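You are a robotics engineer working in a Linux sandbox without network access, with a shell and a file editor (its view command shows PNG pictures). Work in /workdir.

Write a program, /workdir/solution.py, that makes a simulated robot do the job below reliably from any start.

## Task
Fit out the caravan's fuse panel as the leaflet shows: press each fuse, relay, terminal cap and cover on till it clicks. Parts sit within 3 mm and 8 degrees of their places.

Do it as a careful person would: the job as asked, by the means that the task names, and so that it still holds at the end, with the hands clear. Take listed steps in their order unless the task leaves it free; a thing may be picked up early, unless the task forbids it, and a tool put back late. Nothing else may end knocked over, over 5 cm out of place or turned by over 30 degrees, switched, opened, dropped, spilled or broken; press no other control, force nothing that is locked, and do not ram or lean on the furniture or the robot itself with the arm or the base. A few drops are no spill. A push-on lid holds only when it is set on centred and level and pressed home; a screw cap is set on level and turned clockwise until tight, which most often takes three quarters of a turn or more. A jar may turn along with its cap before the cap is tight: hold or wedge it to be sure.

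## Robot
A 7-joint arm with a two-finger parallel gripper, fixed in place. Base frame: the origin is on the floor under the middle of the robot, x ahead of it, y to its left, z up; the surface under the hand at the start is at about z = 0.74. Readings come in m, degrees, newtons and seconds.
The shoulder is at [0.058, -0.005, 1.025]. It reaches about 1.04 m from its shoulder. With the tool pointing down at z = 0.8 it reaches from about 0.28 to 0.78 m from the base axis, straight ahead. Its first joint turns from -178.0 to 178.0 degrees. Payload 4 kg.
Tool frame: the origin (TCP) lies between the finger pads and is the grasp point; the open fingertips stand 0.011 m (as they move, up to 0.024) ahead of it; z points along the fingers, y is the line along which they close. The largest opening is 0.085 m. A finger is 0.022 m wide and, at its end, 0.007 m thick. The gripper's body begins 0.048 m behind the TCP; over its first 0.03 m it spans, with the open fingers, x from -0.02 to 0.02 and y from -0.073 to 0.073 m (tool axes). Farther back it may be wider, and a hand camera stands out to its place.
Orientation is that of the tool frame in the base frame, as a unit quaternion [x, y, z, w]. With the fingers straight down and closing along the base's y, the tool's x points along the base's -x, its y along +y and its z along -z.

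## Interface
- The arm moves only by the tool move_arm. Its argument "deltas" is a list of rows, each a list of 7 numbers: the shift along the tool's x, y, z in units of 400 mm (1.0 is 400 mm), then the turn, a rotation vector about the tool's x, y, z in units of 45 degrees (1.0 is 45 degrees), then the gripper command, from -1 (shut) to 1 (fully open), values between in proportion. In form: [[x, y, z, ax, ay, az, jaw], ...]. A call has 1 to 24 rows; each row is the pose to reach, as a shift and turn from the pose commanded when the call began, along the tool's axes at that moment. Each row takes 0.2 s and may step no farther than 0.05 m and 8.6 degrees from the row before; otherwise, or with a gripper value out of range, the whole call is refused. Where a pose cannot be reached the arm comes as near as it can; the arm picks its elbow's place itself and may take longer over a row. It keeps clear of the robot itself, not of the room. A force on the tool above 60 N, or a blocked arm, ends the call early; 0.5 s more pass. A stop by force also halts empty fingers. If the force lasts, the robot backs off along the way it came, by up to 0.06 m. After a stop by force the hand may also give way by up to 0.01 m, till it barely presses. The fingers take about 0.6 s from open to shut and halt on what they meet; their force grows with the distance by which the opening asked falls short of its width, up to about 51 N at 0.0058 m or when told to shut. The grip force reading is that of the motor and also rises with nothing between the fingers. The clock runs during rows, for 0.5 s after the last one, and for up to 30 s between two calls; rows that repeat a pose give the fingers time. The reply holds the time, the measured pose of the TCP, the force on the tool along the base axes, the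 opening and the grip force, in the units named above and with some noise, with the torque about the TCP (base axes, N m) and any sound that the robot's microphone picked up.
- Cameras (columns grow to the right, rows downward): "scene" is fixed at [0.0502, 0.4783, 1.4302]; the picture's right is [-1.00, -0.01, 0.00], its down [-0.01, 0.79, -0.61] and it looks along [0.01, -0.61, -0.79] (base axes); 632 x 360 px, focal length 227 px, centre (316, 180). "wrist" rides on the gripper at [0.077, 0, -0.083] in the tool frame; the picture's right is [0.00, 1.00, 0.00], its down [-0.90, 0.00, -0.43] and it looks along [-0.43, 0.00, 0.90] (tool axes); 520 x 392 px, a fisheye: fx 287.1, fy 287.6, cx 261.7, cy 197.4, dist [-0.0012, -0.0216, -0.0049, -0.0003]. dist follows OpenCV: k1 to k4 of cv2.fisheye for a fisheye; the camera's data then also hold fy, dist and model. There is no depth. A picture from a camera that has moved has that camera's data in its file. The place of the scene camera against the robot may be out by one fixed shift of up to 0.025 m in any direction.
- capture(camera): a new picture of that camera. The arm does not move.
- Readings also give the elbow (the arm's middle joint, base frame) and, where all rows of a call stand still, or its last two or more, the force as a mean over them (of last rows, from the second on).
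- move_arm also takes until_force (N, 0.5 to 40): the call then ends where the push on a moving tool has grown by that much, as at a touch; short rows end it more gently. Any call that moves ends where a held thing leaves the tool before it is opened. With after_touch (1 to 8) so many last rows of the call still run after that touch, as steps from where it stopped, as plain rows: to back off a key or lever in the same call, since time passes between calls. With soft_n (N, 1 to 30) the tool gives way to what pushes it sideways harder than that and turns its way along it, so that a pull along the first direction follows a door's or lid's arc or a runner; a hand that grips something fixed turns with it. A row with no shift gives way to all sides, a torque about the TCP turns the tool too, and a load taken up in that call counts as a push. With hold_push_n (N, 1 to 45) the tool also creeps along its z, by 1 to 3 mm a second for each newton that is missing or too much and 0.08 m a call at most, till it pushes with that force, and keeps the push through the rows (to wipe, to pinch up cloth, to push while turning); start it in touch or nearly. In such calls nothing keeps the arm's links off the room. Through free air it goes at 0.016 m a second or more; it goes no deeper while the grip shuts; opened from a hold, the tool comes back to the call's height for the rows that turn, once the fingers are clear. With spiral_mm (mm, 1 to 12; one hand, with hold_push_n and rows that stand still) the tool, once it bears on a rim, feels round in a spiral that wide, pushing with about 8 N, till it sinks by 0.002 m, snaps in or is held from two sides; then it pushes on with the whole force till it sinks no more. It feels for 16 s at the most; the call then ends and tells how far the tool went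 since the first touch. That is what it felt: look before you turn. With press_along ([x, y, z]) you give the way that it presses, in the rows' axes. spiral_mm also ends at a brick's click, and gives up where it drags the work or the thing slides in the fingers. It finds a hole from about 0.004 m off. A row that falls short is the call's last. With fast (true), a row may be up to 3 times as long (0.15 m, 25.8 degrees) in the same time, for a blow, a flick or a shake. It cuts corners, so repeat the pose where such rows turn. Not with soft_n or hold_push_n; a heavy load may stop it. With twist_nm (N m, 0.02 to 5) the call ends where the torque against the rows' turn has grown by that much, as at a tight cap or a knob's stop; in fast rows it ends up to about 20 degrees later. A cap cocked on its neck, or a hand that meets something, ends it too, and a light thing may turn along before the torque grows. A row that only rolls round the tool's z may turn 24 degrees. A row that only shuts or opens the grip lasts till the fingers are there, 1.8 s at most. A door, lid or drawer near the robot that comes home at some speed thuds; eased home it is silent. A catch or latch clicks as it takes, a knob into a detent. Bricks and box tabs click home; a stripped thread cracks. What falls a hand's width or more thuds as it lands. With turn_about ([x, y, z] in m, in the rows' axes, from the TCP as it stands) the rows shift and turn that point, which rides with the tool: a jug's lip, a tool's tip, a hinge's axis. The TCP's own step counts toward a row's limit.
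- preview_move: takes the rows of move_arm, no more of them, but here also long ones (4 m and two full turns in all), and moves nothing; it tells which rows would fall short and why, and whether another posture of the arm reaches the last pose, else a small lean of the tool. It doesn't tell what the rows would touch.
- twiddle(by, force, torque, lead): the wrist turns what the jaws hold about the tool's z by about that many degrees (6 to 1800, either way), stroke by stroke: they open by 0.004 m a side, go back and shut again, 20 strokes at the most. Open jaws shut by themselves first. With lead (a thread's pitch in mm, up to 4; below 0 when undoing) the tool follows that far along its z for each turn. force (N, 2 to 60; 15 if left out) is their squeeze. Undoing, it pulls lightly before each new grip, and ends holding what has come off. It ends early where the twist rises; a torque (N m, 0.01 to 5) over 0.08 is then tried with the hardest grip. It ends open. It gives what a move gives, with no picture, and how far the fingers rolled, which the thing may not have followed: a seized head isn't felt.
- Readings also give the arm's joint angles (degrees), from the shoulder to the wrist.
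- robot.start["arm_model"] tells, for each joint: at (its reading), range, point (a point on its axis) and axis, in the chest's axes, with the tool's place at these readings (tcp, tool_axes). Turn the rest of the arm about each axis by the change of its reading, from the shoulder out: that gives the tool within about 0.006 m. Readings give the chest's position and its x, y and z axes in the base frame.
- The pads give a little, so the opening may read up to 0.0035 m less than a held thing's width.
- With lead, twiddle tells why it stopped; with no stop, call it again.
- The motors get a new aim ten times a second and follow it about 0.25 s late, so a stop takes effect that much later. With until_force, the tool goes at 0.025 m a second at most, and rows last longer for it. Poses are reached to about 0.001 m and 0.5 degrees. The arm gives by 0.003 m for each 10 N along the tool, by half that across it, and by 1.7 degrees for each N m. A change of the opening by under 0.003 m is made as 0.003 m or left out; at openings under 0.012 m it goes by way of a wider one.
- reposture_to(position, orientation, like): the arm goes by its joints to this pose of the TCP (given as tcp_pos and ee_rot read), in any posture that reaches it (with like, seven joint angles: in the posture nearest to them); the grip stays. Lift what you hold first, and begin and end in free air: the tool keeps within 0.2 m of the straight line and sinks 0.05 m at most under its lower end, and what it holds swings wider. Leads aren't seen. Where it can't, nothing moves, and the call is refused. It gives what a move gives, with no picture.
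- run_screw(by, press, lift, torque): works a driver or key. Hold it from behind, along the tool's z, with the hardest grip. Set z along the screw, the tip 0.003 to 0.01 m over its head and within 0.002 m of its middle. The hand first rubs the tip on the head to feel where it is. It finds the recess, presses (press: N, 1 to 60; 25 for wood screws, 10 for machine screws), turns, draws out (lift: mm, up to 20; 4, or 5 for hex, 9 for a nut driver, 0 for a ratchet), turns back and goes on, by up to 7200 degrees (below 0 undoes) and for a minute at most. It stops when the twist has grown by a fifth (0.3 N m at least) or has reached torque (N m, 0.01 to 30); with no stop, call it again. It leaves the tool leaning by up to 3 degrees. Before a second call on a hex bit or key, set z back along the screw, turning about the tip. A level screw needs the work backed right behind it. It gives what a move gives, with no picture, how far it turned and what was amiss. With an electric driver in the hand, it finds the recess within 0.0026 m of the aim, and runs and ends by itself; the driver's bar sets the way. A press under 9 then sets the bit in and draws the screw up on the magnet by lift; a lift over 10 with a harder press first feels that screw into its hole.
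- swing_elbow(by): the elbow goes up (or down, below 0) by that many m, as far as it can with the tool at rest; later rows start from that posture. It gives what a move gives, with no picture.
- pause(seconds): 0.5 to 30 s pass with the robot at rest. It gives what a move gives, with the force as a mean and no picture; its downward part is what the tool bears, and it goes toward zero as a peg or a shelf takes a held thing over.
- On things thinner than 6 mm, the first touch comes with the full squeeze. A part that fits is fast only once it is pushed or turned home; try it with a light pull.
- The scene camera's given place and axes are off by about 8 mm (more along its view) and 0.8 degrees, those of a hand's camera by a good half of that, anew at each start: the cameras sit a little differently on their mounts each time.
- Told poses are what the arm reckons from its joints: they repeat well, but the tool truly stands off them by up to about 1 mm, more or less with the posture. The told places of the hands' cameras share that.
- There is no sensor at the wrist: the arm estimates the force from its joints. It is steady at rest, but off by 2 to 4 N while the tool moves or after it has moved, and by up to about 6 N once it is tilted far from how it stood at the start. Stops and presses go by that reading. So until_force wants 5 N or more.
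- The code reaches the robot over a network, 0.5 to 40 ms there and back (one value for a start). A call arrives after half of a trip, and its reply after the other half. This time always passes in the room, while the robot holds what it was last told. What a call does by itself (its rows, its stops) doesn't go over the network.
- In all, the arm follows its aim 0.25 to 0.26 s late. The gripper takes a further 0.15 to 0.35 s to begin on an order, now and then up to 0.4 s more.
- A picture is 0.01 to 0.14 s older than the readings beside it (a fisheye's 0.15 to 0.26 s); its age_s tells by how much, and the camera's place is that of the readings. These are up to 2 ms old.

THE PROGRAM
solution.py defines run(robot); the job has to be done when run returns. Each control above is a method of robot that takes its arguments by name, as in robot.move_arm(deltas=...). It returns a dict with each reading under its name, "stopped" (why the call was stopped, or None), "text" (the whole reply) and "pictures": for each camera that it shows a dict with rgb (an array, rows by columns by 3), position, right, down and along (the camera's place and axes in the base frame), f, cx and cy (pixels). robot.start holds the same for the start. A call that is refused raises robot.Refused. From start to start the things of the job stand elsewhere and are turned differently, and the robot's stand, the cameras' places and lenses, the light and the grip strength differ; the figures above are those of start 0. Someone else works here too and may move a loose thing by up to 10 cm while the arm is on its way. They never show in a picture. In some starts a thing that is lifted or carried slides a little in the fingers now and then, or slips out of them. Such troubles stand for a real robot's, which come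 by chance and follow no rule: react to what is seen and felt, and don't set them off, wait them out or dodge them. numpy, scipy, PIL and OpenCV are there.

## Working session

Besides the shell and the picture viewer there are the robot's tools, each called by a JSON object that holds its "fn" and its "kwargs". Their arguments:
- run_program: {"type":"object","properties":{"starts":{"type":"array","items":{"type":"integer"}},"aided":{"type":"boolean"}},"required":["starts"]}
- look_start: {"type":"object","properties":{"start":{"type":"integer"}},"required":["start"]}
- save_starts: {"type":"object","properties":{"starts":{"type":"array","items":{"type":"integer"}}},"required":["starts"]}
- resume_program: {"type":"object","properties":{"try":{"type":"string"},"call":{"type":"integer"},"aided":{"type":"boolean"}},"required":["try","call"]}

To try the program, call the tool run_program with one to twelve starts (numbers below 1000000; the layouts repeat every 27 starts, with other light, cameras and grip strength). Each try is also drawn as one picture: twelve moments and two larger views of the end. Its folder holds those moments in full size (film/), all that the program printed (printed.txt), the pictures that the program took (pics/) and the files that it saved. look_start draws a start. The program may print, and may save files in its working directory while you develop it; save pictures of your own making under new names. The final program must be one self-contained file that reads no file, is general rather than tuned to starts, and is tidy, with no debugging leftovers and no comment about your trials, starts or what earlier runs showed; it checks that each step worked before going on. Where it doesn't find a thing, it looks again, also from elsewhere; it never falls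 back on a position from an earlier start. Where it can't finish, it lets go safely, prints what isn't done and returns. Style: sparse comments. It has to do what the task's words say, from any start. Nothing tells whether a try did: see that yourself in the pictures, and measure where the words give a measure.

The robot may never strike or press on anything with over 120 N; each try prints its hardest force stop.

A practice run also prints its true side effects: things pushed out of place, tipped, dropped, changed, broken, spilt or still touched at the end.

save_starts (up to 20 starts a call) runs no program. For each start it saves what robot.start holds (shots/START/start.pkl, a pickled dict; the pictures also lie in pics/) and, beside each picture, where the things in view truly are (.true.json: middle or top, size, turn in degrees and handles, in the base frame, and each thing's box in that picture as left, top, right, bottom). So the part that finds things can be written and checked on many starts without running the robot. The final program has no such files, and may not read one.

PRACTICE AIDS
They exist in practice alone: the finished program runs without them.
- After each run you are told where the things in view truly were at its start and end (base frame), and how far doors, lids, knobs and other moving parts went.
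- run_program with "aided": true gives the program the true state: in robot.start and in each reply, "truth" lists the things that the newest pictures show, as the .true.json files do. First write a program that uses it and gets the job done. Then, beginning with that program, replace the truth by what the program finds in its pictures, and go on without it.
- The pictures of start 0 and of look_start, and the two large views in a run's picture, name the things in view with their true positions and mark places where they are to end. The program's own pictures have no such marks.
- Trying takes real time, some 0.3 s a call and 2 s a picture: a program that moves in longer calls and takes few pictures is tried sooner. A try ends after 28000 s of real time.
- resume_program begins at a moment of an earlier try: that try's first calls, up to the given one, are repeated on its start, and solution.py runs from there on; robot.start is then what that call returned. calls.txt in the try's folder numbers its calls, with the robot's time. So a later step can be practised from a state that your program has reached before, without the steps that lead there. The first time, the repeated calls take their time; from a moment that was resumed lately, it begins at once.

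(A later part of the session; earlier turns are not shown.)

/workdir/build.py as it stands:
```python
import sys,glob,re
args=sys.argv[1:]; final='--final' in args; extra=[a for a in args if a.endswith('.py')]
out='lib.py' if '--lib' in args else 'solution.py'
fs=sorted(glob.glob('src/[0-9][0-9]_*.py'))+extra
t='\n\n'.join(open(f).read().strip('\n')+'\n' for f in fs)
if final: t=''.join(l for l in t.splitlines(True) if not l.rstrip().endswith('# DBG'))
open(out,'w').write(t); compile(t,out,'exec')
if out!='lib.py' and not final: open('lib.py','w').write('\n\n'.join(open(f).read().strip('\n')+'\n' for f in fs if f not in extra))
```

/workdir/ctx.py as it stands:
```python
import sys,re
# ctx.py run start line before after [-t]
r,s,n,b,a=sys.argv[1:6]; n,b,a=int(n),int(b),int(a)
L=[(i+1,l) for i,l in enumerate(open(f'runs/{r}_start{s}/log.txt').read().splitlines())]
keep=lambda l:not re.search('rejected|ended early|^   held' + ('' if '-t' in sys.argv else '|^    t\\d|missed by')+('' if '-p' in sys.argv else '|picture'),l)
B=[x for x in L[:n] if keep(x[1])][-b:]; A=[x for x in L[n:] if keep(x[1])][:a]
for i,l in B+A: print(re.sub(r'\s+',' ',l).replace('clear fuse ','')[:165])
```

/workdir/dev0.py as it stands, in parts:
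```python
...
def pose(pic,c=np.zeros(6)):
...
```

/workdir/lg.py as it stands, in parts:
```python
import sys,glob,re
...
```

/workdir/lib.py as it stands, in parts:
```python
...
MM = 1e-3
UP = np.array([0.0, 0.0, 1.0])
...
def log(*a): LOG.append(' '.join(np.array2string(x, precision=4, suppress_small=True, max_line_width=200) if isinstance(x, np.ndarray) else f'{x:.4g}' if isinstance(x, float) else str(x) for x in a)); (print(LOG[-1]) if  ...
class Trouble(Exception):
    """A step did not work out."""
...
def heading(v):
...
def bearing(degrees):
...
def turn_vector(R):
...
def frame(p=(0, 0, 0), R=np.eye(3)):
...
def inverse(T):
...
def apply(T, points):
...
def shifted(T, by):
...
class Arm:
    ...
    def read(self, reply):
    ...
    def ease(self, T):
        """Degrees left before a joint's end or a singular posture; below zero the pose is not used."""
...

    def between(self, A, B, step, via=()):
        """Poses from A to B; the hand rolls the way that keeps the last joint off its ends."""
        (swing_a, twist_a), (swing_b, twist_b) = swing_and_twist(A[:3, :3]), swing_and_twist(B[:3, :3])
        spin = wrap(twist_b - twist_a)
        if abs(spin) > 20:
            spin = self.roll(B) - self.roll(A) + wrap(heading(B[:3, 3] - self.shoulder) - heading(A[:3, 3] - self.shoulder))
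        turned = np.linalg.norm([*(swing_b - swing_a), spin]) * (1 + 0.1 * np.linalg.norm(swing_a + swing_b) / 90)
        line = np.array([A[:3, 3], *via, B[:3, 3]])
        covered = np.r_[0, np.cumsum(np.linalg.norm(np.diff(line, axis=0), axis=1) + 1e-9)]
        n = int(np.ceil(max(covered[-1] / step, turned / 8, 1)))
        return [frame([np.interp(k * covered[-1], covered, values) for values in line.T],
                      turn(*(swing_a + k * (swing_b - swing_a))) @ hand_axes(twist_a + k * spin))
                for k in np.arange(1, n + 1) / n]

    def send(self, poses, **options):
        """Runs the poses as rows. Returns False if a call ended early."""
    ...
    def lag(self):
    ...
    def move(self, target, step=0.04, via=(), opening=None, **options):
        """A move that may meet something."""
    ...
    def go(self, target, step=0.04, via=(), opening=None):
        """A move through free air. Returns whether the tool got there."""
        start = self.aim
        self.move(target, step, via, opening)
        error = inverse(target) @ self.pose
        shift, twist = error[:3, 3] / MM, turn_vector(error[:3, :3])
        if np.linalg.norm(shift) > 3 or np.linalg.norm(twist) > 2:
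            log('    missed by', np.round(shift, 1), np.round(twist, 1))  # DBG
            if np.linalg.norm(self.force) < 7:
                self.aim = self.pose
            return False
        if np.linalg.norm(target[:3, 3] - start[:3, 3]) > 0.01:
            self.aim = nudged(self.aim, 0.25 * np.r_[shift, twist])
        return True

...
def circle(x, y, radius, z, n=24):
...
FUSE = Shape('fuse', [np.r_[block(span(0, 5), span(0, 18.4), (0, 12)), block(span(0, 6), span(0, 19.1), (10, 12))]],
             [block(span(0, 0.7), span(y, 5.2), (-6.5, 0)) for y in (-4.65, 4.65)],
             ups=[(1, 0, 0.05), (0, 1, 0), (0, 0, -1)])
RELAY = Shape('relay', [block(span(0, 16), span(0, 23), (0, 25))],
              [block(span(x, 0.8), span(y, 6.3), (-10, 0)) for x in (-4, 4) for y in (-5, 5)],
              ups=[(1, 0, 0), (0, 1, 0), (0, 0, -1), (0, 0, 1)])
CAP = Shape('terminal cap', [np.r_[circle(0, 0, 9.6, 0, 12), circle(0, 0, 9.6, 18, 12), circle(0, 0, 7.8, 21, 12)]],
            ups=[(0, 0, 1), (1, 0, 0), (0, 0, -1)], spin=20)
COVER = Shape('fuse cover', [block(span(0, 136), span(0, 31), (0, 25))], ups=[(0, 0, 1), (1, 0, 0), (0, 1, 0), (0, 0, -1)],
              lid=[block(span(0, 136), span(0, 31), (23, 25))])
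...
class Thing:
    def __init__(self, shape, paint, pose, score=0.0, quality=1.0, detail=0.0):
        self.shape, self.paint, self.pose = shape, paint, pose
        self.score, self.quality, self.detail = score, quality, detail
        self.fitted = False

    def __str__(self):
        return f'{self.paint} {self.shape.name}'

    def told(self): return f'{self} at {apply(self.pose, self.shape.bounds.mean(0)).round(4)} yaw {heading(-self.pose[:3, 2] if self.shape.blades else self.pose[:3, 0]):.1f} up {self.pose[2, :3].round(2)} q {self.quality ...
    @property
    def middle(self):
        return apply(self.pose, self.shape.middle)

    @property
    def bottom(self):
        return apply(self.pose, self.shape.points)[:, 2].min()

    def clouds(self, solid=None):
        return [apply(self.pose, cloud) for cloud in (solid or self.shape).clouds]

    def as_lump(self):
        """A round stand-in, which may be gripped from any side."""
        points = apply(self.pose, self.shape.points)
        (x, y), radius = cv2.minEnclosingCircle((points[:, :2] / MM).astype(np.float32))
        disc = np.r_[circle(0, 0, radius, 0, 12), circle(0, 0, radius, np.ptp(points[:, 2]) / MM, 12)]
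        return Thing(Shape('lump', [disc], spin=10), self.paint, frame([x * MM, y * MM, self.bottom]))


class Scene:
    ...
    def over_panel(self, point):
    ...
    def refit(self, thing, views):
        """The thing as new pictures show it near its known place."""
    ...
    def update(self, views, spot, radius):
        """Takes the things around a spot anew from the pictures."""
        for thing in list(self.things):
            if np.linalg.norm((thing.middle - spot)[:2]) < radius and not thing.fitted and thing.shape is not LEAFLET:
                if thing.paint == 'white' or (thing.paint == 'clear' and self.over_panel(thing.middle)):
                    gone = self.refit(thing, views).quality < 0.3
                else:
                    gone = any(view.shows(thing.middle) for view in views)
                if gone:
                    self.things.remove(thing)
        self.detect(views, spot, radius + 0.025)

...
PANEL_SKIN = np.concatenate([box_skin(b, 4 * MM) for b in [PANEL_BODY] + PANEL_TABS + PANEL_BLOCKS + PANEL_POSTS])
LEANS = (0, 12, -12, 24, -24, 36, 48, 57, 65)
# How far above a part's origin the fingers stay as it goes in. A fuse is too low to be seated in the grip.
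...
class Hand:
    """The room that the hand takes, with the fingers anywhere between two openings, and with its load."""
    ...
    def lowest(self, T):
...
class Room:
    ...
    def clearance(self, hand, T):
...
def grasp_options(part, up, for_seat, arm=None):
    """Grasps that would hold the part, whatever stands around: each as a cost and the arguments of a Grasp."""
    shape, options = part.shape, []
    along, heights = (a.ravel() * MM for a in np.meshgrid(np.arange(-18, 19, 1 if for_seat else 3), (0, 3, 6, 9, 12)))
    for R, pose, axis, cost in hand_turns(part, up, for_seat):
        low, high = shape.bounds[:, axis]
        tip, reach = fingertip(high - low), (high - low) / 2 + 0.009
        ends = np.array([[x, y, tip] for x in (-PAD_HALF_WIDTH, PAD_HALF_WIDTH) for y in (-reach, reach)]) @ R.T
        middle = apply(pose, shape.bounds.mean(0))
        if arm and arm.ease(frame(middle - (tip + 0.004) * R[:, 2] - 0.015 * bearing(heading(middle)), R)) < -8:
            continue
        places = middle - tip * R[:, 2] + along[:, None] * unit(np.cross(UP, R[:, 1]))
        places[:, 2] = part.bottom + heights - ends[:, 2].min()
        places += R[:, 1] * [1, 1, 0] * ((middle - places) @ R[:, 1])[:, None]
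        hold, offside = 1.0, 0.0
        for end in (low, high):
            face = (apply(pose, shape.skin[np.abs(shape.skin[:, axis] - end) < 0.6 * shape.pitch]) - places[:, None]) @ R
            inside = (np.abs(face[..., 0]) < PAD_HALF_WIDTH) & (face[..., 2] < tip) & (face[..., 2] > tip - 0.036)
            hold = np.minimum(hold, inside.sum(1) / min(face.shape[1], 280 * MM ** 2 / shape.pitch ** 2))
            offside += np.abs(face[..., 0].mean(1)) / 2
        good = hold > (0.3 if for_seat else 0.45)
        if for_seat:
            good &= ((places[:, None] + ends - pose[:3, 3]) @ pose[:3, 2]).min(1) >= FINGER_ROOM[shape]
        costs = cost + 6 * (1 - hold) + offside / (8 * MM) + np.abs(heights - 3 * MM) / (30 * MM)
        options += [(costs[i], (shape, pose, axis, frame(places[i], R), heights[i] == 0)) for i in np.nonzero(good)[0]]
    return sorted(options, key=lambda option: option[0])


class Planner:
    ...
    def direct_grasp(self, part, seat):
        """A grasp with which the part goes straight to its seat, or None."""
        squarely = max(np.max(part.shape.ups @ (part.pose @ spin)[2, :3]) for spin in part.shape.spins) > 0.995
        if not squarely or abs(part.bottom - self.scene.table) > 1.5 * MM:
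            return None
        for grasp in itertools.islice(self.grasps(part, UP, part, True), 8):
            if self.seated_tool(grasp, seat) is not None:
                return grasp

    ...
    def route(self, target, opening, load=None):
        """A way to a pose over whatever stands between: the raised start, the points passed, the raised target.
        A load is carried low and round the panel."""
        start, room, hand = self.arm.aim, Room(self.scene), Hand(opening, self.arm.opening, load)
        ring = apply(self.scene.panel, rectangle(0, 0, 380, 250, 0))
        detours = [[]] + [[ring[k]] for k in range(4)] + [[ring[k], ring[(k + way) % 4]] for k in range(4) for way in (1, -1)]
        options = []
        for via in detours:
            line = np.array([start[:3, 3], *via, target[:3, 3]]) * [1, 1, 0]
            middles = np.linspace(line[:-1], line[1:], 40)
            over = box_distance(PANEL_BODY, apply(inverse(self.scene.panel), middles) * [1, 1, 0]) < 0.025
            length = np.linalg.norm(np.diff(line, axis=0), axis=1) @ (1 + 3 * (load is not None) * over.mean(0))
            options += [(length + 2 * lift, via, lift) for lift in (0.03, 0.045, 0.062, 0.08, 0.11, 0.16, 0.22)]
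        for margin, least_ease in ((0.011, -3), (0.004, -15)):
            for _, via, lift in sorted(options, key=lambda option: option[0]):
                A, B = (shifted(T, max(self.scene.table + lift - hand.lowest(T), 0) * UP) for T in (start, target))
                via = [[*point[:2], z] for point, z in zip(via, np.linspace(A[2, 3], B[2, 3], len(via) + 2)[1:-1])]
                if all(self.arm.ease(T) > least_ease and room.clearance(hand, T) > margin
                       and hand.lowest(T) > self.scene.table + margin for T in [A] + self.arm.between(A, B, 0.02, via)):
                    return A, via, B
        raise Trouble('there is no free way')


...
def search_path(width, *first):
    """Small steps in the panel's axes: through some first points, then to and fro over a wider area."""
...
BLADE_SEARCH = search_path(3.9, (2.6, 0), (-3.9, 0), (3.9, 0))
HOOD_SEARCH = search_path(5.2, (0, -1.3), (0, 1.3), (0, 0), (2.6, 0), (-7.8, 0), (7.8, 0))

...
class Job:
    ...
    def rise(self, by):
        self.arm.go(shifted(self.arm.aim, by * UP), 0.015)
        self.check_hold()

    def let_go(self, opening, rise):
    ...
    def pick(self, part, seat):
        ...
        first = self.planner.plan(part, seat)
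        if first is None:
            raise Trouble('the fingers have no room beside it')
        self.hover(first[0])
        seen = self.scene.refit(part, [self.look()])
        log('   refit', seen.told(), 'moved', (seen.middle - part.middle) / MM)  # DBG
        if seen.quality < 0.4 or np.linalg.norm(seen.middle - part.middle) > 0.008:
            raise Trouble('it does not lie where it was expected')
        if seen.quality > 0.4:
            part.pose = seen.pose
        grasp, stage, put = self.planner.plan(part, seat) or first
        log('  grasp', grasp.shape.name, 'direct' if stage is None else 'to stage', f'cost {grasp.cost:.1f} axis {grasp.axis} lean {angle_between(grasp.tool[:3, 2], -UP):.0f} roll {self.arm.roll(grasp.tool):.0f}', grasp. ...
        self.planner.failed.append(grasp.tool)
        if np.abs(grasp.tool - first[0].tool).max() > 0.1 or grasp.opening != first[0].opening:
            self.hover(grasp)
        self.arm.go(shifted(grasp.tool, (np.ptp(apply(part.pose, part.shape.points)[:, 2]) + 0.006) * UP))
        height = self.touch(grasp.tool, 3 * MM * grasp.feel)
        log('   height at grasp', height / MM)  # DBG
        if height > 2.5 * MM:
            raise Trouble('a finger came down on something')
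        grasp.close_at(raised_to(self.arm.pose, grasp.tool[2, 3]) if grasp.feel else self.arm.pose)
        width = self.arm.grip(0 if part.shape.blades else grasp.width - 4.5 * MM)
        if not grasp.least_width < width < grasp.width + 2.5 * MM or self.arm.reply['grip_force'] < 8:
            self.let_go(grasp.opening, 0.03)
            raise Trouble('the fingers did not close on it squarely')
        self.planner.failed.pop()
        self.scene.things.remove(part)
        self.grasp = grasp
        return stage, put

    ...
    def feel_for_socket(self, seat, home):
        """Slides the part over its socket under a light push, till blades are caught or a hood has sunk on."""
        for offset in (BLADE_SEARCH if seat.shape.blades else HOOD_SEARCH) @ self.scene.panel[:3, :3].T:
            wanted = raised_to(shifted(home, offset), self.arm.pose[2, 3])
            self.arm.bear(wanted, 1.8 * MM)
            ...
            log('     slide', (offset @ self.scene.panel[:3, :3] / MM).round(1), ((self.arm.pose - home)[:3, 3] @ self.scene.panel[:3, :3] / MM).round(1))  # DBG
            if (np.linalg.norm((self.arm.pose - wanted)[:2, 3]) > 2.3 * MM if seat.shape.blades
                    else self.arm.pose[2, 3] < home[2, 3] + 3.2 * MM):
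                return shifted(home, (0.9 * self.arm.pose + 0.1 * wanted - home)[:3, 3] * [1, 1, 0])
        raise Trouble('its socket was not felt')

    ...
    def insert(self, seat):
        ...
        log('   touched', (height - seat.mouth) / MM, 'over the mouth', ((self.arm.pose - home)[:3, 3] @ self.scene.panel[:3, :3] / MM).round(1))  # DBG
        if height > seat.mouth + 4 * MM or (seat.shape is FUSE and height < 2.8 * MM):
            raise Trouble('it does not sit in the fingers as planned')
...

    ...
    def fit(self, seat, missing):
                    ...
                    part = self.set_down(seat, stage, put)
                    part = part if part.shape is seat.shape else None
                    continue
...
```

```bash
cd /workdir && cat > e17.py <<'E'
import glob,re,sys,numpy as np
for d in sorted(glob.glob(f'runs/{sys.argv[1]}_start*')):
    L=open(d+'/log.txt').read().splitlines(); seat=''
    for i,l in enumerate(L):
        if l.startswith('SEAT'): seat=l
        if l.startswith('   refit'): rf=l
        if l.startswith('  grasp'): g=l
        if l.startswith('   touched') and re.search(sys.argv[2],seat):
            sl=[]
            for x in L[i+1:]:
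                if 'slide' in x: sl.append(x)
                if 'press' in x or 'TROUBLE' in x: break
            print(d[-2:],seat[5:16],'moved',re.sub(r'\s+',' ',rf.split('moved')[1])[:20],'yaw',rf.split('yaw')[1][:6],g.split('axis 1')[1][:18],'touch',l.split()[1][:5],'n',len(sl),re.sub(r'\s+',' ',sl[-1].split(']')[1]) if sl else '')
E
python3 e17.py 019 'cover|cap'
```

```text
14 red termina moved  [0.4087 0.7211 0. ] yaw  58.9   lean 24 roll -141 touch -17.2 n 1  [0.1 0.4 1.4
14 black termi moved  [-0.6298 0.6394 0.  yaw  78.7   lean 0 roll -55 [ touch -17.8 n 1  [-0.3 0.1 0.8
14 cover of th moved  [-0.3462 0.496 0. ] yaw  93.1   lean 0 roll -104  touch -6.1 n 1  [-0.1 -0. 1.1
14 cover of th moved  [-0.112 0.3159 0. ] yaw  86.1   lean 12 roll -133 touch -5.69 n 1  [0.4 0.1 1.5
15 red termina moved  [0.2869 0.4329 0. ] yaw  74.9   lean 0 roll -57 [ touch -10.6 n 4  [0. 0.2 3.2
15 black termi moved  [0.0171 0.3909 0. ] yaw  137.0  lean 0 roll -51 [ touch -11.8 n 4  [-0. -0. 2.5
15 cover of th moved  [0.4355 0.5243 0. ] yaw  68.6   lean 12 roll -141 touch -6.5 n 1  [-0. -0.4 0.7
16 red termina moved  [0.2848 0.2812 0. ] yaw  -6.4   lean 0 roll -61 [ touch -17.6 n 1  [ 0. -0.2 1.1
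16 black termi moved  [0.8203 0.3518 0. ] yaw  51.9   lean 0 roll -69 [ touch -11.4 n 4  [-0.1 0.4 1.4
16 cover of th moved  [-0.0637 0.8617 0.  yaw  59.5   lean 24 roll -81  touch -6.4 n 1  [-0.3 -0. 0.8
16 cover of th moved  [-4.8315 -2.9087 0. yaw  30.4   lean 24 roll -134 touch -0.89 n 24  [ 1.1 -0.2 3. 
16 cover of th moved  [2.5896 3.8391 0. ] yaw  52.4   lean 0 roll -90 [ touch -6.00 n 1  [-0.3 0.3 1.2
17 red termina moved  [-0.1212 0.2481 0.  yaw  69.0   lean 0 roll -61 [ touch -17.8 n 1  [0.1 0. 0.9
17 black termi moved  [0.5244 0.0464 0. ] yaw  134.4  lean 0 roll -60 [ touch -11.8 n 4  [-0. 0.6 2.1
17 cover of th moved  [ 1.2447 -2.8485 0. yaw  99.0   lean 24 roll -126 touch -0.79 n 8  [ 2.6 -0.3 1.8
18 red termina moved  [ 0.0363 -0.2994 0. yaw  104.7  lean 0 roll -66 [ touch -17.1 n 1  [ 0.5 -0.1 1.4
18 black termi moved  [ 0.2722 -0.4698 0. yaw  -3.3   lean 0 roll -54 [ touch -17.8 n 1  [ 0.2 -0.2 0.8
18 cover of th moved  [-0.3128 0.7616 0.  yaw  96.7   lean 0 roll -107  touch 0.000 n 5  [-0.9 -0.2 2.6
18 cover of th moved  [ 0.1967 -0.5255 0. yaw  80.6   lean 0 roll 32 [0 touch -6.49 n 1  [-0. -0.1 0.6
19 red termina moved  [-0.0534 -0.506 0.  yaw  68.8   lean 24 roll -20  touch -17.5 n 1  [-0.3 0.2 1. 
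19 black termi moved  [-0.084 -0.2392 0.  yaw  22.7   lean 0 roll -58 [ touch -17.9 n 1  [-0.2 0.2 0.7
19 cover of th moved  [-0.5631 -0.9707 0. yaw  90.4   lean 0 roll -90 [ touch -5.4 n 1  [0.1 0.1 1.9
19 cover of th moved  [0.4732 0.3599 0. ] yaw  3.9 u  lean 0 roll -37 [ touch -5.4 n 1  [-0. -0. 1.8
20 red termina moved  [-0.3282 0.0689 0.  yaw  52.9   lean 0 roll -52 [ touch -17.5 n 1  [ 0.2 -0. 1.2
20 black termi moved  [0.0443 0.3221 0. ] yaw  15.2   lean 12 roll -54  touch -16.5 n 1  [-0.7 0.5 2.1
20 cover of th moved  [-0.1957 -0.1662 0. yaw  90.8   lean 0 roll -108  touch -5.9 n 1  [-0.2 -0.2 1.2
20 cover of th moved  [0.4961 0.1291 0. ] yaw  19.8   lean 0 roll -9 [0 touch 1.5 n 47  [ 1.7 -0.5 3.2
21 red termina moved  [0.0924 0.2136 0. ] yaw  116.1  lean 0 roll -63 [ touch -16.5 n 1  [0.2 0.3 2.2
21 black termi moved  [ 0.1889 -0.0333 0. yaw  97.1   lean 12 roll -59  touch -17.2 n 1  [-0.3 0.1 1.5
21 cover of th moved  [0.1565 0.7776 0. ] yaw  79.5   lean 0 roll -131  touch -5.3 n 1  [-0.1 0.1 2. 
21 cover of th moved  [-0.0036 0.9206 0.  yaw  112.8  lean 0 roll -121  touch -5.9 n 1  [-0.4 0.1 1.2
22 red termina moved  [ 0.8078 -0.4958 0. yaw  144.8  lean 0 roll -50 [ touch -17.3 n 1  [0.1 0.2 1.4
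22 black termi moved  [ 0.1311 -0.1864 0. yaw  138.5  lean 0 roll -62 [ touch -11.9 n 4  [-0. 0.2 1.4
22 cover of th moved  [0.3305 0.1416 0. ] yaw  82.4   lean 0 roll -103  touch -6.70 n 1  [ 0.2 -0.3 0.5
22 cover of th moved  [0.724 0.3702 0. ] yaw  107.1  lean 0 roll -90 [ touch -5.60 n 1  [-0.1 -0.1 1.6
23 red termina moved  [-0.084 -0.2221 0.  yaw  78.3   lean 0 roll -50 [ touch -17.3 n 1  [ 0. -0.2 1.3
23 black termi moved  [-0.2927 0.3739 0.  yaw  80.1   lean 0 roll -67 [ touch -17.5 n 1  [-0.2 0.1 1.2
23 cover of th moved  [0.2473 0.7476 0. ] yaw  82.6   lean 0 roll -124  touch -6.2 n 1  [-0.3 -0.3 0.9
23 cover of th moved  [ 0.8307 -0.3007 0. yaw  109.7  lean 0 roll -102  touch -6.00 n 1  [-0.2 0.2 1.2
24 red termina moved  [-0.2489 0.0077 0.  yaw  16.9   lean 0 roll -61 [ touch -10 n 7  [ 1.2 -1.1 2.1
24 black termi moved  [ 0.133 -0.5662 0.  yaw  72.9   lean 0 roll -60 [ touch -11.3 n 4  [ 0. -0.5 2.9
24 cover of th moved  [-0.3372 -0.3278 0. yaw  102.8  lean 0 roll -118  touch -1.3 n 5  [ 0.5 -0.1 2.4
24 cover of th moved  [-0.5829 -0.5233 0. yaw  94.2   lean 12 roll -125 touch -1 n 3  [ 0.1 -0.5 3.1
25 red termina moved  [-0.4391 -0.156 0.  yaw  81.3   lean 0 roll -60 [ touch -16.8 n 1  [ 0.2 -0.3 1.8
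25 black termi moved  [0.1843 0.0706 0. ] yaw  -16.6  lean 12 roll -4 [ touch -17.8 n 1  [0.2 0.3 0.9
25 cover of th moved  [-0.5461 0.9762 0.  yaw  106.5  lean 0 roll -106  touch -6.19 n 1  [-0.4 0.3 1. 
25 cover of th moved  [-0.2207 0.8126 0.  yaw  90.0   lean 12 roll -118 touch -6.00 n 1  [-0.4 0. 1.1
```

```bash
cd /workdir && python3 ctx.py 019 20 1 1 5000 -p | grep -A85 "SEAT cover of the front" | cut -c1-110 | awk 'NR<22 || NR>52'; python3 ctx.py 019 24 1 1 5000 | grep -A22 "SEAT red term" | cut -c1-110
```

```text
SEAT cover of the front row 952.5
 picture 102
 picture 103
 seen cover at [0.678 0.3342 0.7525] yaw 19.9 up [0. 0. 1.] q 0.95 n 30878
 picture 104
 refit cover at [0.6785 0.3343 0.7525] yaw 19.8 up [0. 0. 1.] q 0.97 n 10850 moved [0.4961 0.1291 0. ]
 grasp fuse cover direct cost 0.6 axis 1 lean 0 roll -9 [0.6785 0.3343 0.7726] 0.041 False
 height at grasp -0.5846
 picture 105
 touched 1.5 over the mouth [-1. -0.3 8.7]
 slide [0. 0. 0.] [ 0.2 -0.4 7.7]
 slide [-0. -1.3 0. ] [ 0.4 -0.5 7.2]
 slide [0. 0. 0.] [ 0.2 -0.2 6.4]
 slide [0. 1.3 0. ] [0.6 0. 5. ]
 slide [0. 0. 0.] [0.5 0. 4.5]
 slide [1.3 0. 0. ] [0.9 0. 4.3]
 slide [2.6 0. 0. ] [1.4 0. 4.1]
 slide [1.3 0. 0. ] [1.4 0. 3.9]
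 slide [0. 0. 0.] [1.4 0.1 3.9]
 slide [-1.3 -0. 0. ] [1.1 0.1 3.9]
 slide [-2.6 -0. 0. ] [ 0.8 -0.1 4.1]
 slide [-0. -1.3 0. ] [ 0.6 -0.6 3.7]
 slide [ 1.3 -1.3 0. ] [ 1.1 -0.6 3.5]
 slide [ 2.6 -1.3 0. ] [ 1.5 -0.5 3.5]
 slide [ 3.9 -1.3 0. ] [ 1.5 -0.5 3.4]
 slide [ 5.2 -1.3 0. ] [ 1.7 -0.5 3.2]
 press [-0.4 0.1 3.2] [ 2.1 2.3 10.9]
 press [-0.4 0.2 3.1] [ 1.6 1.8 16.8]
 press [-0.3 0.2 2.9] [ 2.7 3.8 18.8]
 press [-0.4 0.2 2.8] [ 1.1 3.8 23.3]
 press [-0.8 0.5 1.8] [ 2.1 3.7 25.6]
 END cover of the front row height 0 clicks 1
SEAT red terminal cap 880.5
 seen red terminal cap at [ 0.6723 -0.245 0.7505] yaw 7.5 up [0. 0. 1.] q 1.00 n 2300
 refit red terminal cap at [ 0.6721 -0.245 0.7505] yaw 16.9 up [0. 0. 1.] q 0.99 n 962 moved [-0.2489 0.0077 0
 grasp terminal cap direct cost 3.2 axis 1 lean 0 roll -61 [ 0.6721 -0.245 0.7733] 0.0292 False
 height at grasp 0.01091
 touched -10 over the mouth [0.2 0.4 8.7]
 slide [0. 0. 0.] [ 0.1 -0.5 8.2]
 slide [ 0. -1.3 0. ] [ 0.2 -0.6 8. ]
 slide [0. 0. 0.] [ 0.4 -0.7 7.8]
 slide [-0. 1.3 0. ] [ 0.4 -0.4 5.2]
 slide [0. 0. 0.] [ 0.1 -0.8 4.6]
 slide [ 1.3 -0. 0. ] [ 0.4 -0.4 3.5]
 slide [ 2.6 -0. 0. ] [ 1.2 -1.1 2.1]
 press [-0.1 -0.1 1.9] [1.5 1.5 6.7]
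 press [-0.1 -0.1 1.9] [ 0.6 1. 12. ]
 press [-0.1 -0.1 1.8] [-0.4 0.8 15.4]
 press [-0.1 -0.2 1.8] [ 0.3 1.4 17.9]
 press [-0. 0.3 0.6] [ 0.7 0.8 21.1]
 press [-0.4 0.1 -1.9] [ 0.7 1.9 21.3]
 END red terminal cap height 0 clicks 1
SEAT black terminal cap 913.6
 seen black terminal cap at [ 0.3418 -0.1461 0.7505] yaw 68.7 up [0. 0. 1.] q 0.96 n 2460
 refit black terminal cap at [ 0.342 -0.1467 0.7505] yaw 72.9 up [0. 0. 1.] q 0.94 n 974 moved [ 0.133 -0.5662
```

```bash
cd /workdir && python3 e17.py 019 'fuse' | awk '{print}' | sed 's/yaw.*lean/lean/; s/  */ /g' | awk '{n=$0; match($0,/moved \[[^]]*/); s=substr($0,RSTART+7,RLENGTH-7); split(s,a," "); m=sqrt(a[1]^2+a[2]^2); match($0,/touch [-0-9.]+ n [0-9]+/); print int(m*2)/2, substr($0,RSTART,RLENGTH)}' | sort -n | awk '{k=$1; c[k]++; t[k]=t[k]" "$3"/"$5} END{for(k in c) print k, c[k], t[k]}' | sort -n; python3 lg.py 019 18; python3 lg.py 019 24
```

```text
0 7  -0.37/7 -0.77/3 -1.75/3 -2.44/7 -2.70/3 0.296/7 0.947/7
0.5 13  -1.03/3 -1.30/3 -1.35/7 -1.63/3 -1.96/7 -2.09/3 -2.26/7 -2.36/3 -2.54/7 -2.59/3 -2.84/3 -2.95/3 -3.04/3
1 16  -0.26/3 -0.61/7 -0.81/7 -1.23/3 -1.31/7 -1.56/7 -1.64/7 -1.99/3 -2.14/3 -2.21/3 -2.33/3 -2.57/3 -2.66/3 -2.96/3 -2.97/3 -3.20/3
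1.5 18  -0.75/3 -1.63/3 -1.86/3 -2.04/3 -2.26/3 -2.32/3 -2.38/3 -2.43/7 -2.51/7 -2.53/3 -2.84/3 -2.85/7 -2.88/3 -2.98/7 -3.33/3 -3.65/3 0.138/3 0.406/3
2 18  -0.07/3 -0.5/7 -0.77/3 -1.07/6 -1.14/7 -1.24/3 -1.25/3 -1.29/3 -1.59/3 -2.12/3 -2.21/3 -2.25/7 -2.29/3 -2.80/3 -2.82/3 -2.87/3 -2.94/3 -4.21/0
2.5 9  -1.13/7 -1.78/3 -1.84/3 -2.21/3 -2.80/3 -2.92/3 -3.08/3 -3.29/3 -3.41/3
3 4  -1.84/3 -2.17/7 -2.34/3 -2.82/3
4 1  -0.97/3
runs/019_start18 clicked 17 t944.3 | Every part has clicked home.
     504 grasp lump to stage cost 3.9 axis 1 lean 36 roll -60 [0.8131 0.131  0.7658] 0.03529 True
     633 TROUBLE orange fuse in place 3 of the front row it does not sit in the fingers as planned
runs/019_start24 clicked 17 t1006.5 | Every part has clicked home.
     317 grasp lump to stage cost 2.8 axis 1 lean 12 roll -4 [0.6939 0.4335 0.7657] 0.03529 True
     589 TROUBLE green fuse in place 2 of the front row it does not sit in the fingers as planned
     913 missed by [-123.7   16.    -0.7] [  0.1  -0.1 111. ]
     914 TROUBLE black relay in socket 1 the part slipped out of the fingersTraceback (most recent call last):
  File "/workdir/e17.py", line 13, in <module>
    print(d[-2:],seat[5:16],'moved',re.sub(r'\s+',' ',rf.split('moved')[1])[:20],'yaw',rf.split('yaw')[1][:6],g.split('axis 1')[1][:18],'touch',l.split()[1][:5],'n',len(sl),re.sub(r'\s+',' ',sl[-1].split(']')[1]) if sl else '')
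                                                                                                              ~~~~~~~~~~~~~~~~~^^^
IndexError: list index out of range
```

```bash
cd /workdir && cat > e18.py <<'E'
from dv import *
import re
R=[]
for d in sorted(glob.glob(f'runs/{sys.argv[1]}_start*')):
    L=open(d+'/log.txt').read().splitlines(); seat=''
    for i,l in enumerate(L):
        if l.startswith('SEAT'): seat=l
        if l.startswith('   refit'): rf=l
        if l.startswith('  grasp'): g=l
        if l.startswith('   touched') and 'fuse' in seat:
            sl=[]
            for x in L[i+1:]:
                if 'slide' in x: sl.append(x)
                if 'press' in x or 'TROUBLE' in x: break
            m=np.array(rf.split('moved')[1].strip()[1:-1].split(),float); yaw=float(rf.split('yaw')[1].split()[0])
            if sl: off=np.array(sl[-1].split('[')[2].strip()[:-1].split(),float); R.append([int(d[-2:]),m@bearing(yaw),m@bearing(yaw+90),float(l.split()[1]),len(sl),*off])
R=np.array(R); np.set_printoptions(precision=1,suppress=True)
print('mean',R.mean(0),'sd',R.std(0))
for s in np.unique(R[:,0]): print(int(s),'along',R[R[:,0]==s,1],'n',R[R[:,0]==s,4].astype(int)); print('   touch',R[R[:,0]==s,3],'\n   x',R[R[:,0]==s,5])
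print(np.corrcoef(R[:,1],R[:,3])[0,1]); k=R[:,4]>3; print(np.polyfit(R[k,1],R[k,3],1),R[k,3].mean(),R[~k,3].mean())
E
python3 e18.py 019
```

```text
mean [19.5  1.5 -0.  -2.   4.   0.1  0.3  4.4] sd [3.5 1.1 0.6 0.9 1.7 0.3 0.4 0.9]
14 along [ 0.8  2.   0.9  0.7 -0.4  2.2 -0.2 -0.   2.3  3.1] n [3 3 3 3 3 3 7 7 3 3]
   touch [-1.6 -2.9 -2.  -1.3 -2.7 -0.1 -0.4 -1.6 -2.1 -1.8] 
   x [0.1 0.1 0.  0.1 0.1 0.2 0.4 0.  0.1 0.1]
15 along [ 1.4  0.9  1.6  1.4  2.2  1.6  2.1  1.8 -0.1 -1.4] n [3 3 3 3 3 7 3 3 3 3]
   touch [-3.2 -2.6 -2.8 -2.1 -0.8 -2.9 -2.8 -2.5 -2.4 -2.4] 
   x [ 0.2 -0.2 -0.3  0.1 -0.8  0.2  0.2 -0.5  0.1 -0.1]
16 along [2.5 2.2 2.5 2.  2.8 1.2 1.4 2.1 2.1 2.7] n [3 7 3 7 3 3 3 3 3 3]
   touch [-2.9 -0.5 -3.4 -2.3 -2.3 -2.2 -2.3 -1.3 -2.3 -2.2] 
   x [ 0.2  0.2  0.2  0.   0.  -0.3  0.1  0.2  0.1  0.2]
17 along [ 1.4 -0.   3.   1.2  1.9  2.   1.5 -0.2  4.3  2.4] n [7 7 3 7 3 3 7 7 3 3]
   touch [-1.6 -1.4 -1.8 -1.3 -0.8  0.1 -0.8  0.9 -1.  -1.2] 
   x [ 0.   0.   0.1  0.1  0.3 -0.3  0.3  0.8  0.1  0.2]
18 along [0.1 1.6 2.9 2.3 1.8 3.3 1.8 1.7 0.8 1.4] n [3 3 3 3 3 7 7 3 3 3]
   touch [-0.8 -2.3 -2.8 -2.2 -3.3 -2.2 -2.4 -2.9 -2.8 -2.6] 
   x [-0.4  0.   0.2  0.2  0.1  0.3  0.1  0.2  0.   0. ]
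19 along [2.2 1.4 1.2 2.8 2.7 0.5 1.8 2.6 2.1 1.9] n [3 3 3 3 3 3 3 3 3 3]
   touch [-1.3  0.4 -2.7 -3.1 -1.8 -3.  -3.7 -3.3 -2.8 -2.9] 
   x [ 0.3 -0.1  0.1  0.1  0.1  0.1  0.2  0.1 -0.2  0. ]
20 along [ 1.4  0.2  0.9  0.5  0.7  1.4  1.   3.1  1.3 -0.5] n [7 7 7 3 7 3 7 3 7 3]
   touch [-3.   0.3 -2.5 -3.  -2.  -3.  -2.3 -2.8 -2.5 -2.1] 
   x [ 0.3  0.7  0.4  0.3  0.2  0.3  0.3 -0.6  0.1 -0.2]
21 along [ 1.7 -0.9 -1.2 -1.7  1.9  2.2  2.5 -2.1  1.3 -0.2] n [3 3 3 3 3 6 7 7 7 7]
   touch [-1.6 -1.2 -0.3 -1.6 -1.9 -1.1 -1.1 -1.1 -0.6 -2.4] 
   x [ 0.  -0.4  0.3  0.3 -0.   1.   0.   0.3  0.3  0. ]
22 along [ 0.9  1.  -0.4  0.3  1.8  0.   0.7  0.4  2.   0.8] n [3 3 3 3 3 3 3 3 7 3]
   touch [-3.  -2.3 -1.  -1.8 -2.  -2.1 -2.  -1.5 -1.6 -2.3] 
   x [ 0.2  0.2  0.2  0.2 -0.  -0.1  0.4  0.1  0.1  0.2]
23 along [ 0.5  1.9  1.   1.7  3.3  0.5  0.2  2.4  2.3 -0. ] n [3 7 3 3 3 3 3 3 3 3]
   touch [-2.4 -2.  -2.2 -2.7 -2.6 -2.9 -2.3 -1.8 -2.3 -2.9] 
   x [-0.   0.1 -0.   0.2 -0.5  0.2 -0.  -0.7 -0.1 -0. ]
24 along [2.6 2.8 2.2 1.4 1.2 3.3 2.4 0.7 2.6 3.3] n [7 3 3 7 3 6 3 7 3 7]
   touch [-1.4 -0.8 -2.8 -2.4 -3.5 -0.9 -2.4 -2.5 -1.2 -2.4] 
   x [-0.   0.   0.2  0.2  0.1  1.6 -0.6  0.3  0.2  0.3]
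25 along [1.1 1.4 1.8 2.2 1.3 2.5 2.6 1.8 1.  2.6] n [7 3 3 3 3 3 7 3 3 3]
   touch [-3.  -2.1 -3.  -2.2 -0.8 -3.  -3.3 -2.9 -2.1 -3. ] 
   x [ 0.   0.1 -0.7  0.   0.2  0.2  0.2  0.3 -0.3 -0.1]
-0.15040479927000727
[-0.2 -1.4] -1.692525 -2.1711385227272726
```

```bash
cd /workdir && cat > ed.py <<'E'
def sub(f,a,b):
    import glob
    f=glob.glob(f'/workdir/src/{f}*.py')[0]
    s=open(f).read(); assert s.count(a)==1,(f,a,s.count(a)); open(f,'w').write(s.replace(a,b))
E
python3 - <<'E'
from ed import sub
sub('10',"""        self.move(target, step, via, opening)
        error = inverse(target) @ self.pose
        shift, twist = error[:3, 3] / MM, turn_vector(error[:3, :3])
        if np.linalg.norm(shift) > 3 or np.linalg.norm(twist) > 2:
""","""        if self.move(target, step, via, opening) and np.linalg.norm(self.lag()) > 2.2 * MM:
            self.send([target])  # a stretched arm takes longer to settle
        error = inverse(target) @ self.pose
        shift, twist = error[:3, 3] / MM, turn_vector(error[:3, :3])
        if np.linalg.norm(shift) > 5 or np.linalg.norm(twist) > 2.5:
""")
sub('50',"""                if thing.paint == 'white' or (thing.paint == 'clear' and self.over_panel(thing.middle)):
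                    gone = self.refit(thing, views).quality < 0.3
""","""                if thing.paint == 'white':
                    gone = self.refit(thing, views).quality < 0.3
                elif thing.paint == 'clear':
                    gone = not np.isnan(self.refit(thing, views).quality)  # on end or on the panel it doesn't show
""")
sub('50',"""    def clouds(self, solid=None):""","""    @property
    def height(self):
        return np.ptp(apply(self.pose, self.shape.points)[:, 2])

    def clouds(self, solid=None):""")
sub('50',"circle(0, 0, radius, np.ptp(points[:, 2]) / MM, 12)]","circle(0, 0, radius, self.height / MM, 12)]")
sub('60',"LEANS = (0, 12, -12, 24, -24, 36, 48, 57, 65)","LEANS = (0, 12, -12, 24, -25, 36, 48, 57, 65)")
sub('60',"""(0, 3, 6, 9, 12)))
""","""(0, 3, 6, 9, 12)))
    waist = part.height / 2 - 0.016 if part.height > TALL else 0
""")
sub('60',"places[:, 2] = part.bottom + heights - ends[:, 2].min()","places[:, 2] = part.bottom + waist + heights - ends[:, 2].min()")
sub('60',"frame(places[i], R), heights[i] == 0))","frame(places[i], R), waist + heights[i] == 0))")
sub('60',"LEANS = (","TALL = 0.05\nLEANS = (")
sub('60',"if not squarely or abs(part.bottom - self.scene.table) > 1.5 * MM:","if not squarely or abs(part.bottom - self.scene.table) > 1.5 * MM or part.height > TALL:")
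sub('60',"""        detours = [[]] + [[ring[k]] for k in range(4)] + [[ring[k], ring[(k + way) % 4]] for k in range(4) for way in (1, -1)]
""","""        inward = [T[:3, 3] - 0.08 * bearing(heading(T[:3, 3] - self.arm.shoulder)) for T in (start, target)]
        detours = ([[]] + [[point] for point in (*ring, *inward)]
                   + [[ring[k], ring[(k + way) % 4]] for k in range(4) for way in (1, -1)])
""")
sub('60',"""        for margin, least_ease in ((0.011, -3), (0.004, -15)):
            for _, via, lift in sorted(options, key=lambda option: option[0]):
                A, B = (shifted(T, max(self.scene.table + lift - hand.lowest(T), 0) * UP) for T in (start, target))
                via = [[*point[:2], z] for point, z in zip(via, np.linspace(A[2, 3], B[2, 3], len(via) + 2)[1:-1])]
                if all(self.arm.ease(T) > least_ease and room.clearance(hand, T) > margin
""","""        for margin, least_ease in ((0.011, -3), (0.004, min(-15, self.arm.ease(start) - 1))):
            for _, via, lift in sorted(options, key=lambda option: option[0]):
                rises = [max(self.scene.table + lift - hand.lowest(T), 0) for T in (start, target)]
                levels = np.linspace(start[2, 3] + rises[0], target[2, 3] + rises[1], len(via) + 2)[1:-1]
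                via = [[*point[:2], z] for point, z in zip(via, levels)]
                A, B = self.arm.above(start, rises[0]), self.arm.above(target, rises[1])
                if all(self.arm.ease(T) > least_ease and room.clearance(hand, T) > margin
""")
sub('10',"""    def between(self""","""    def above(self, T, by):
        \"\"\"The pose raised by so much, or as far as the arm easily reaches.\"\"\"
        least = min(-2, self.ease(T) - 3)
        return next(S for S in (shifted(T, k * by * UP) for k in np.linspace(1, 0, 7)) if self.ease(S) > least)

    def between(self""")
sub('70',"self.arm.go(shifted(self.arm.aim, by * UP), 0.015)","self.arm.go(self.arm.above(self.arm.aim, by), 0.015)")
sub('70',"HOOD_SEARCH = search_path(5.2, (0, -1.3), (0, 1.3), (0, 0), (2.6, 0), (-7.8, 0), (7.8, 0))","HOOD_SEARCH = search_path(5.2, (0, -1.3), (0, 1.3), (0, 0), (3.9, 0), (-5.2, 0), (7.8, 0), (-7.8, 0))")
sub('70',"""        if seen.quality > 0.4:
""","""        if seen.quality > 0.4 and part.shape is not COVER:
""")
sub('70',"(np.ptp(apply(part.pose, part.shape.points)[:, 2]) + 0.006) * UP))","(part.bottom + part.height - lowest + 0.006) * UP))")
sub('70',"""        self.arm.go(shifted(grasp.tool, (part.bottom""","""        lowest = Hand(grasp.opening).lowest(grasp.tool)
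        self.arm.go(shifted(grasp.tool, (part.bottom""")
sub('70',"""        if not grasp.least_width < width < grasp.width + 2.5 * MM or self.arm.reply['grip_force'] < 8:
            self.let_go(grasp.opening, 0.03)
            raise Trouble('the fingers did not close on it squarely')
        self.planner.failed.pop()
        self.scene.things.remove(part)
""","""        widest = grasp.width + 2.5 * MM if stage is None else grasp.opening - MM
        if not grasp.least_width < width < widest or self.arm.reply['grip_force'] < 8:
            self.let_go(grasp.opening, 0.03)
            raise Trouble('the fingers did not close on it squarely')
        self.planner.failed.pop()
        self.scene.things.remove(part)
""")
sub('70',"""            if (np.linalg.norm((self.arm.pose - wanted)[:2, 3]) > 2.3 * MM if seat.shape.blades
                    else self.arm.pose[2, 3] < home[2, 3] + 3.2 * MM):
""","""            caught = np.linalg.norm((self.arm.pose - wanted)[:2, 3]) > 2.3 * MM
            if caught if seat.shape.blades else self.arm.pose[2, 3] - home[2, 3] < (4.7 if caught else 2.3) * MM:
""")
sub('70',"if height > seat.mouth + 4 * MM or (seat.shape is FUSE and height < 2.8 * MM):","if height > seat.mouth + 4 * MM:")
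sub('70',"part = part if part.shape is seat.shape else None","part = part if part.shape in (FUSE, RELAY, CAP) else None")
E
python3 build.py --lib; cat t4.py | head -60; grep -n "capture" runs/019_start17/calls.txt | awk '$2>1003 && $2<1014'; awk '$2>1002 && $2<1006' runs/019_start17/calls.txt; cat x4.py
```

```text
from dv import *
import lib
class R: start=pickle.load(open(sorted(glob.glob('shots/*/start.pkl'))[0],'rb'))
SH={s.name:s for s in (FUSE,RELAY,CAP,COVER,FUSE_HOLDER,RELAY_HOLDER,LEAFLET)}
def desc(arm,T):
    sw,tw=swing_and_twist(T[:3,:3]); u=T[2,:3]
    return f'r{np.hypot(*T[:2,3]):.2f} az{heading(T[:3,3]):.0f} z{T[2,3]:.4f} roll{arm.roll(T):.0f} lean{np.degrees(np.arctan2(u[0],-u[2])):.0f} rise{np.degrees(np.arcsin(u[1])):.0f}'
_l=lib.log; lib.log=lambda *a:None
for f in (SETS if len(sys.argv)<2 else [SETS[int(i)] for i in sys.argv[1:]]):
    V,pan,th=load(f); sc=Scene(pan,V); sc.things=[Thing(SH[n],p,T) for n,p,T in pickle.load(open(f.replace('survey','things'),'rb'))]
    arm=Arm(R); P=Planner(arm,sc); print(f)
    for seat in SEATS:
        c=[t for t in sc.things if t.shape is seat.shape and t.paint==seat.paint and not t.fitted]
        t0=time.time(); part=c[0]; pl=P.plan(part,seat)
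        if pl is None: print('  NONE',seat.name,part.middle.round(3),apply(inverse(pan),part.middle).round(3),round(time.time()-t0,1))
        else:
            g,st,tool=pl; msg=f'  {part} c{g.cost:.1f} ax{g.axis} o{(g.opening-g.width)/MM:.0f} {desc(arm,g.tool)}'
            try:
                arm.aim=shifted(g.tool,0.03*UP); arm.opening=g.width
                if g.shape is not part.shape: raise Trouble('LUMP -> '+desc(arm,tool))
                if st is not None:
                    part.pose=st; rt=P.route(shifted(tool,0.02*UP),g.width,g.load); msg+=f" -> {desc(arm,tool)} h{rt[2][2,3]:.2f}"
                    g=P.direct_grasp(part,seat); msg+=f' | {desc(arm,g.tool)} c{g.cost:.1f}' if g else ' | NO SECOND'
                    if g is None: raise Trouble('parked; next plan '+str(P.plan(part,seat) is not None))
                    arm.aim=shifted(g.tool,0.03*UP)
                sc.things.remove(part); tl=P.seated_tool(g,seat); rt=P.route(shifted(tl,(seat.mouth+0.01)*UP),g.width,g.load); sc.things.append(part)
                msg+=f" => {desc(arm,tl)} h{rt[2][2,3]:.2f}"
            except Trouble as e: msg+=' TROUBLE '+str(e)
            if len(sys.argv)>1 or (pl[0].cost>7 and st is not None) or 'NO SEC' in msg or 'TROUBLE' in msg: print(msg,round(time.time()-t0,1))
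        part.pose=pan@frame(seat.place); part.fitted=True
833:833 1010.9 s capture
835:835 1012.2 s capture
827 1002.3 s move_arm
828 1003.4 s move_arm
829 1004.5 s move_arm
830 1005.5 s move_arm
SEATS[:] = [SEATS[i] for i in (0, 1, 10, 13, 15)]
```

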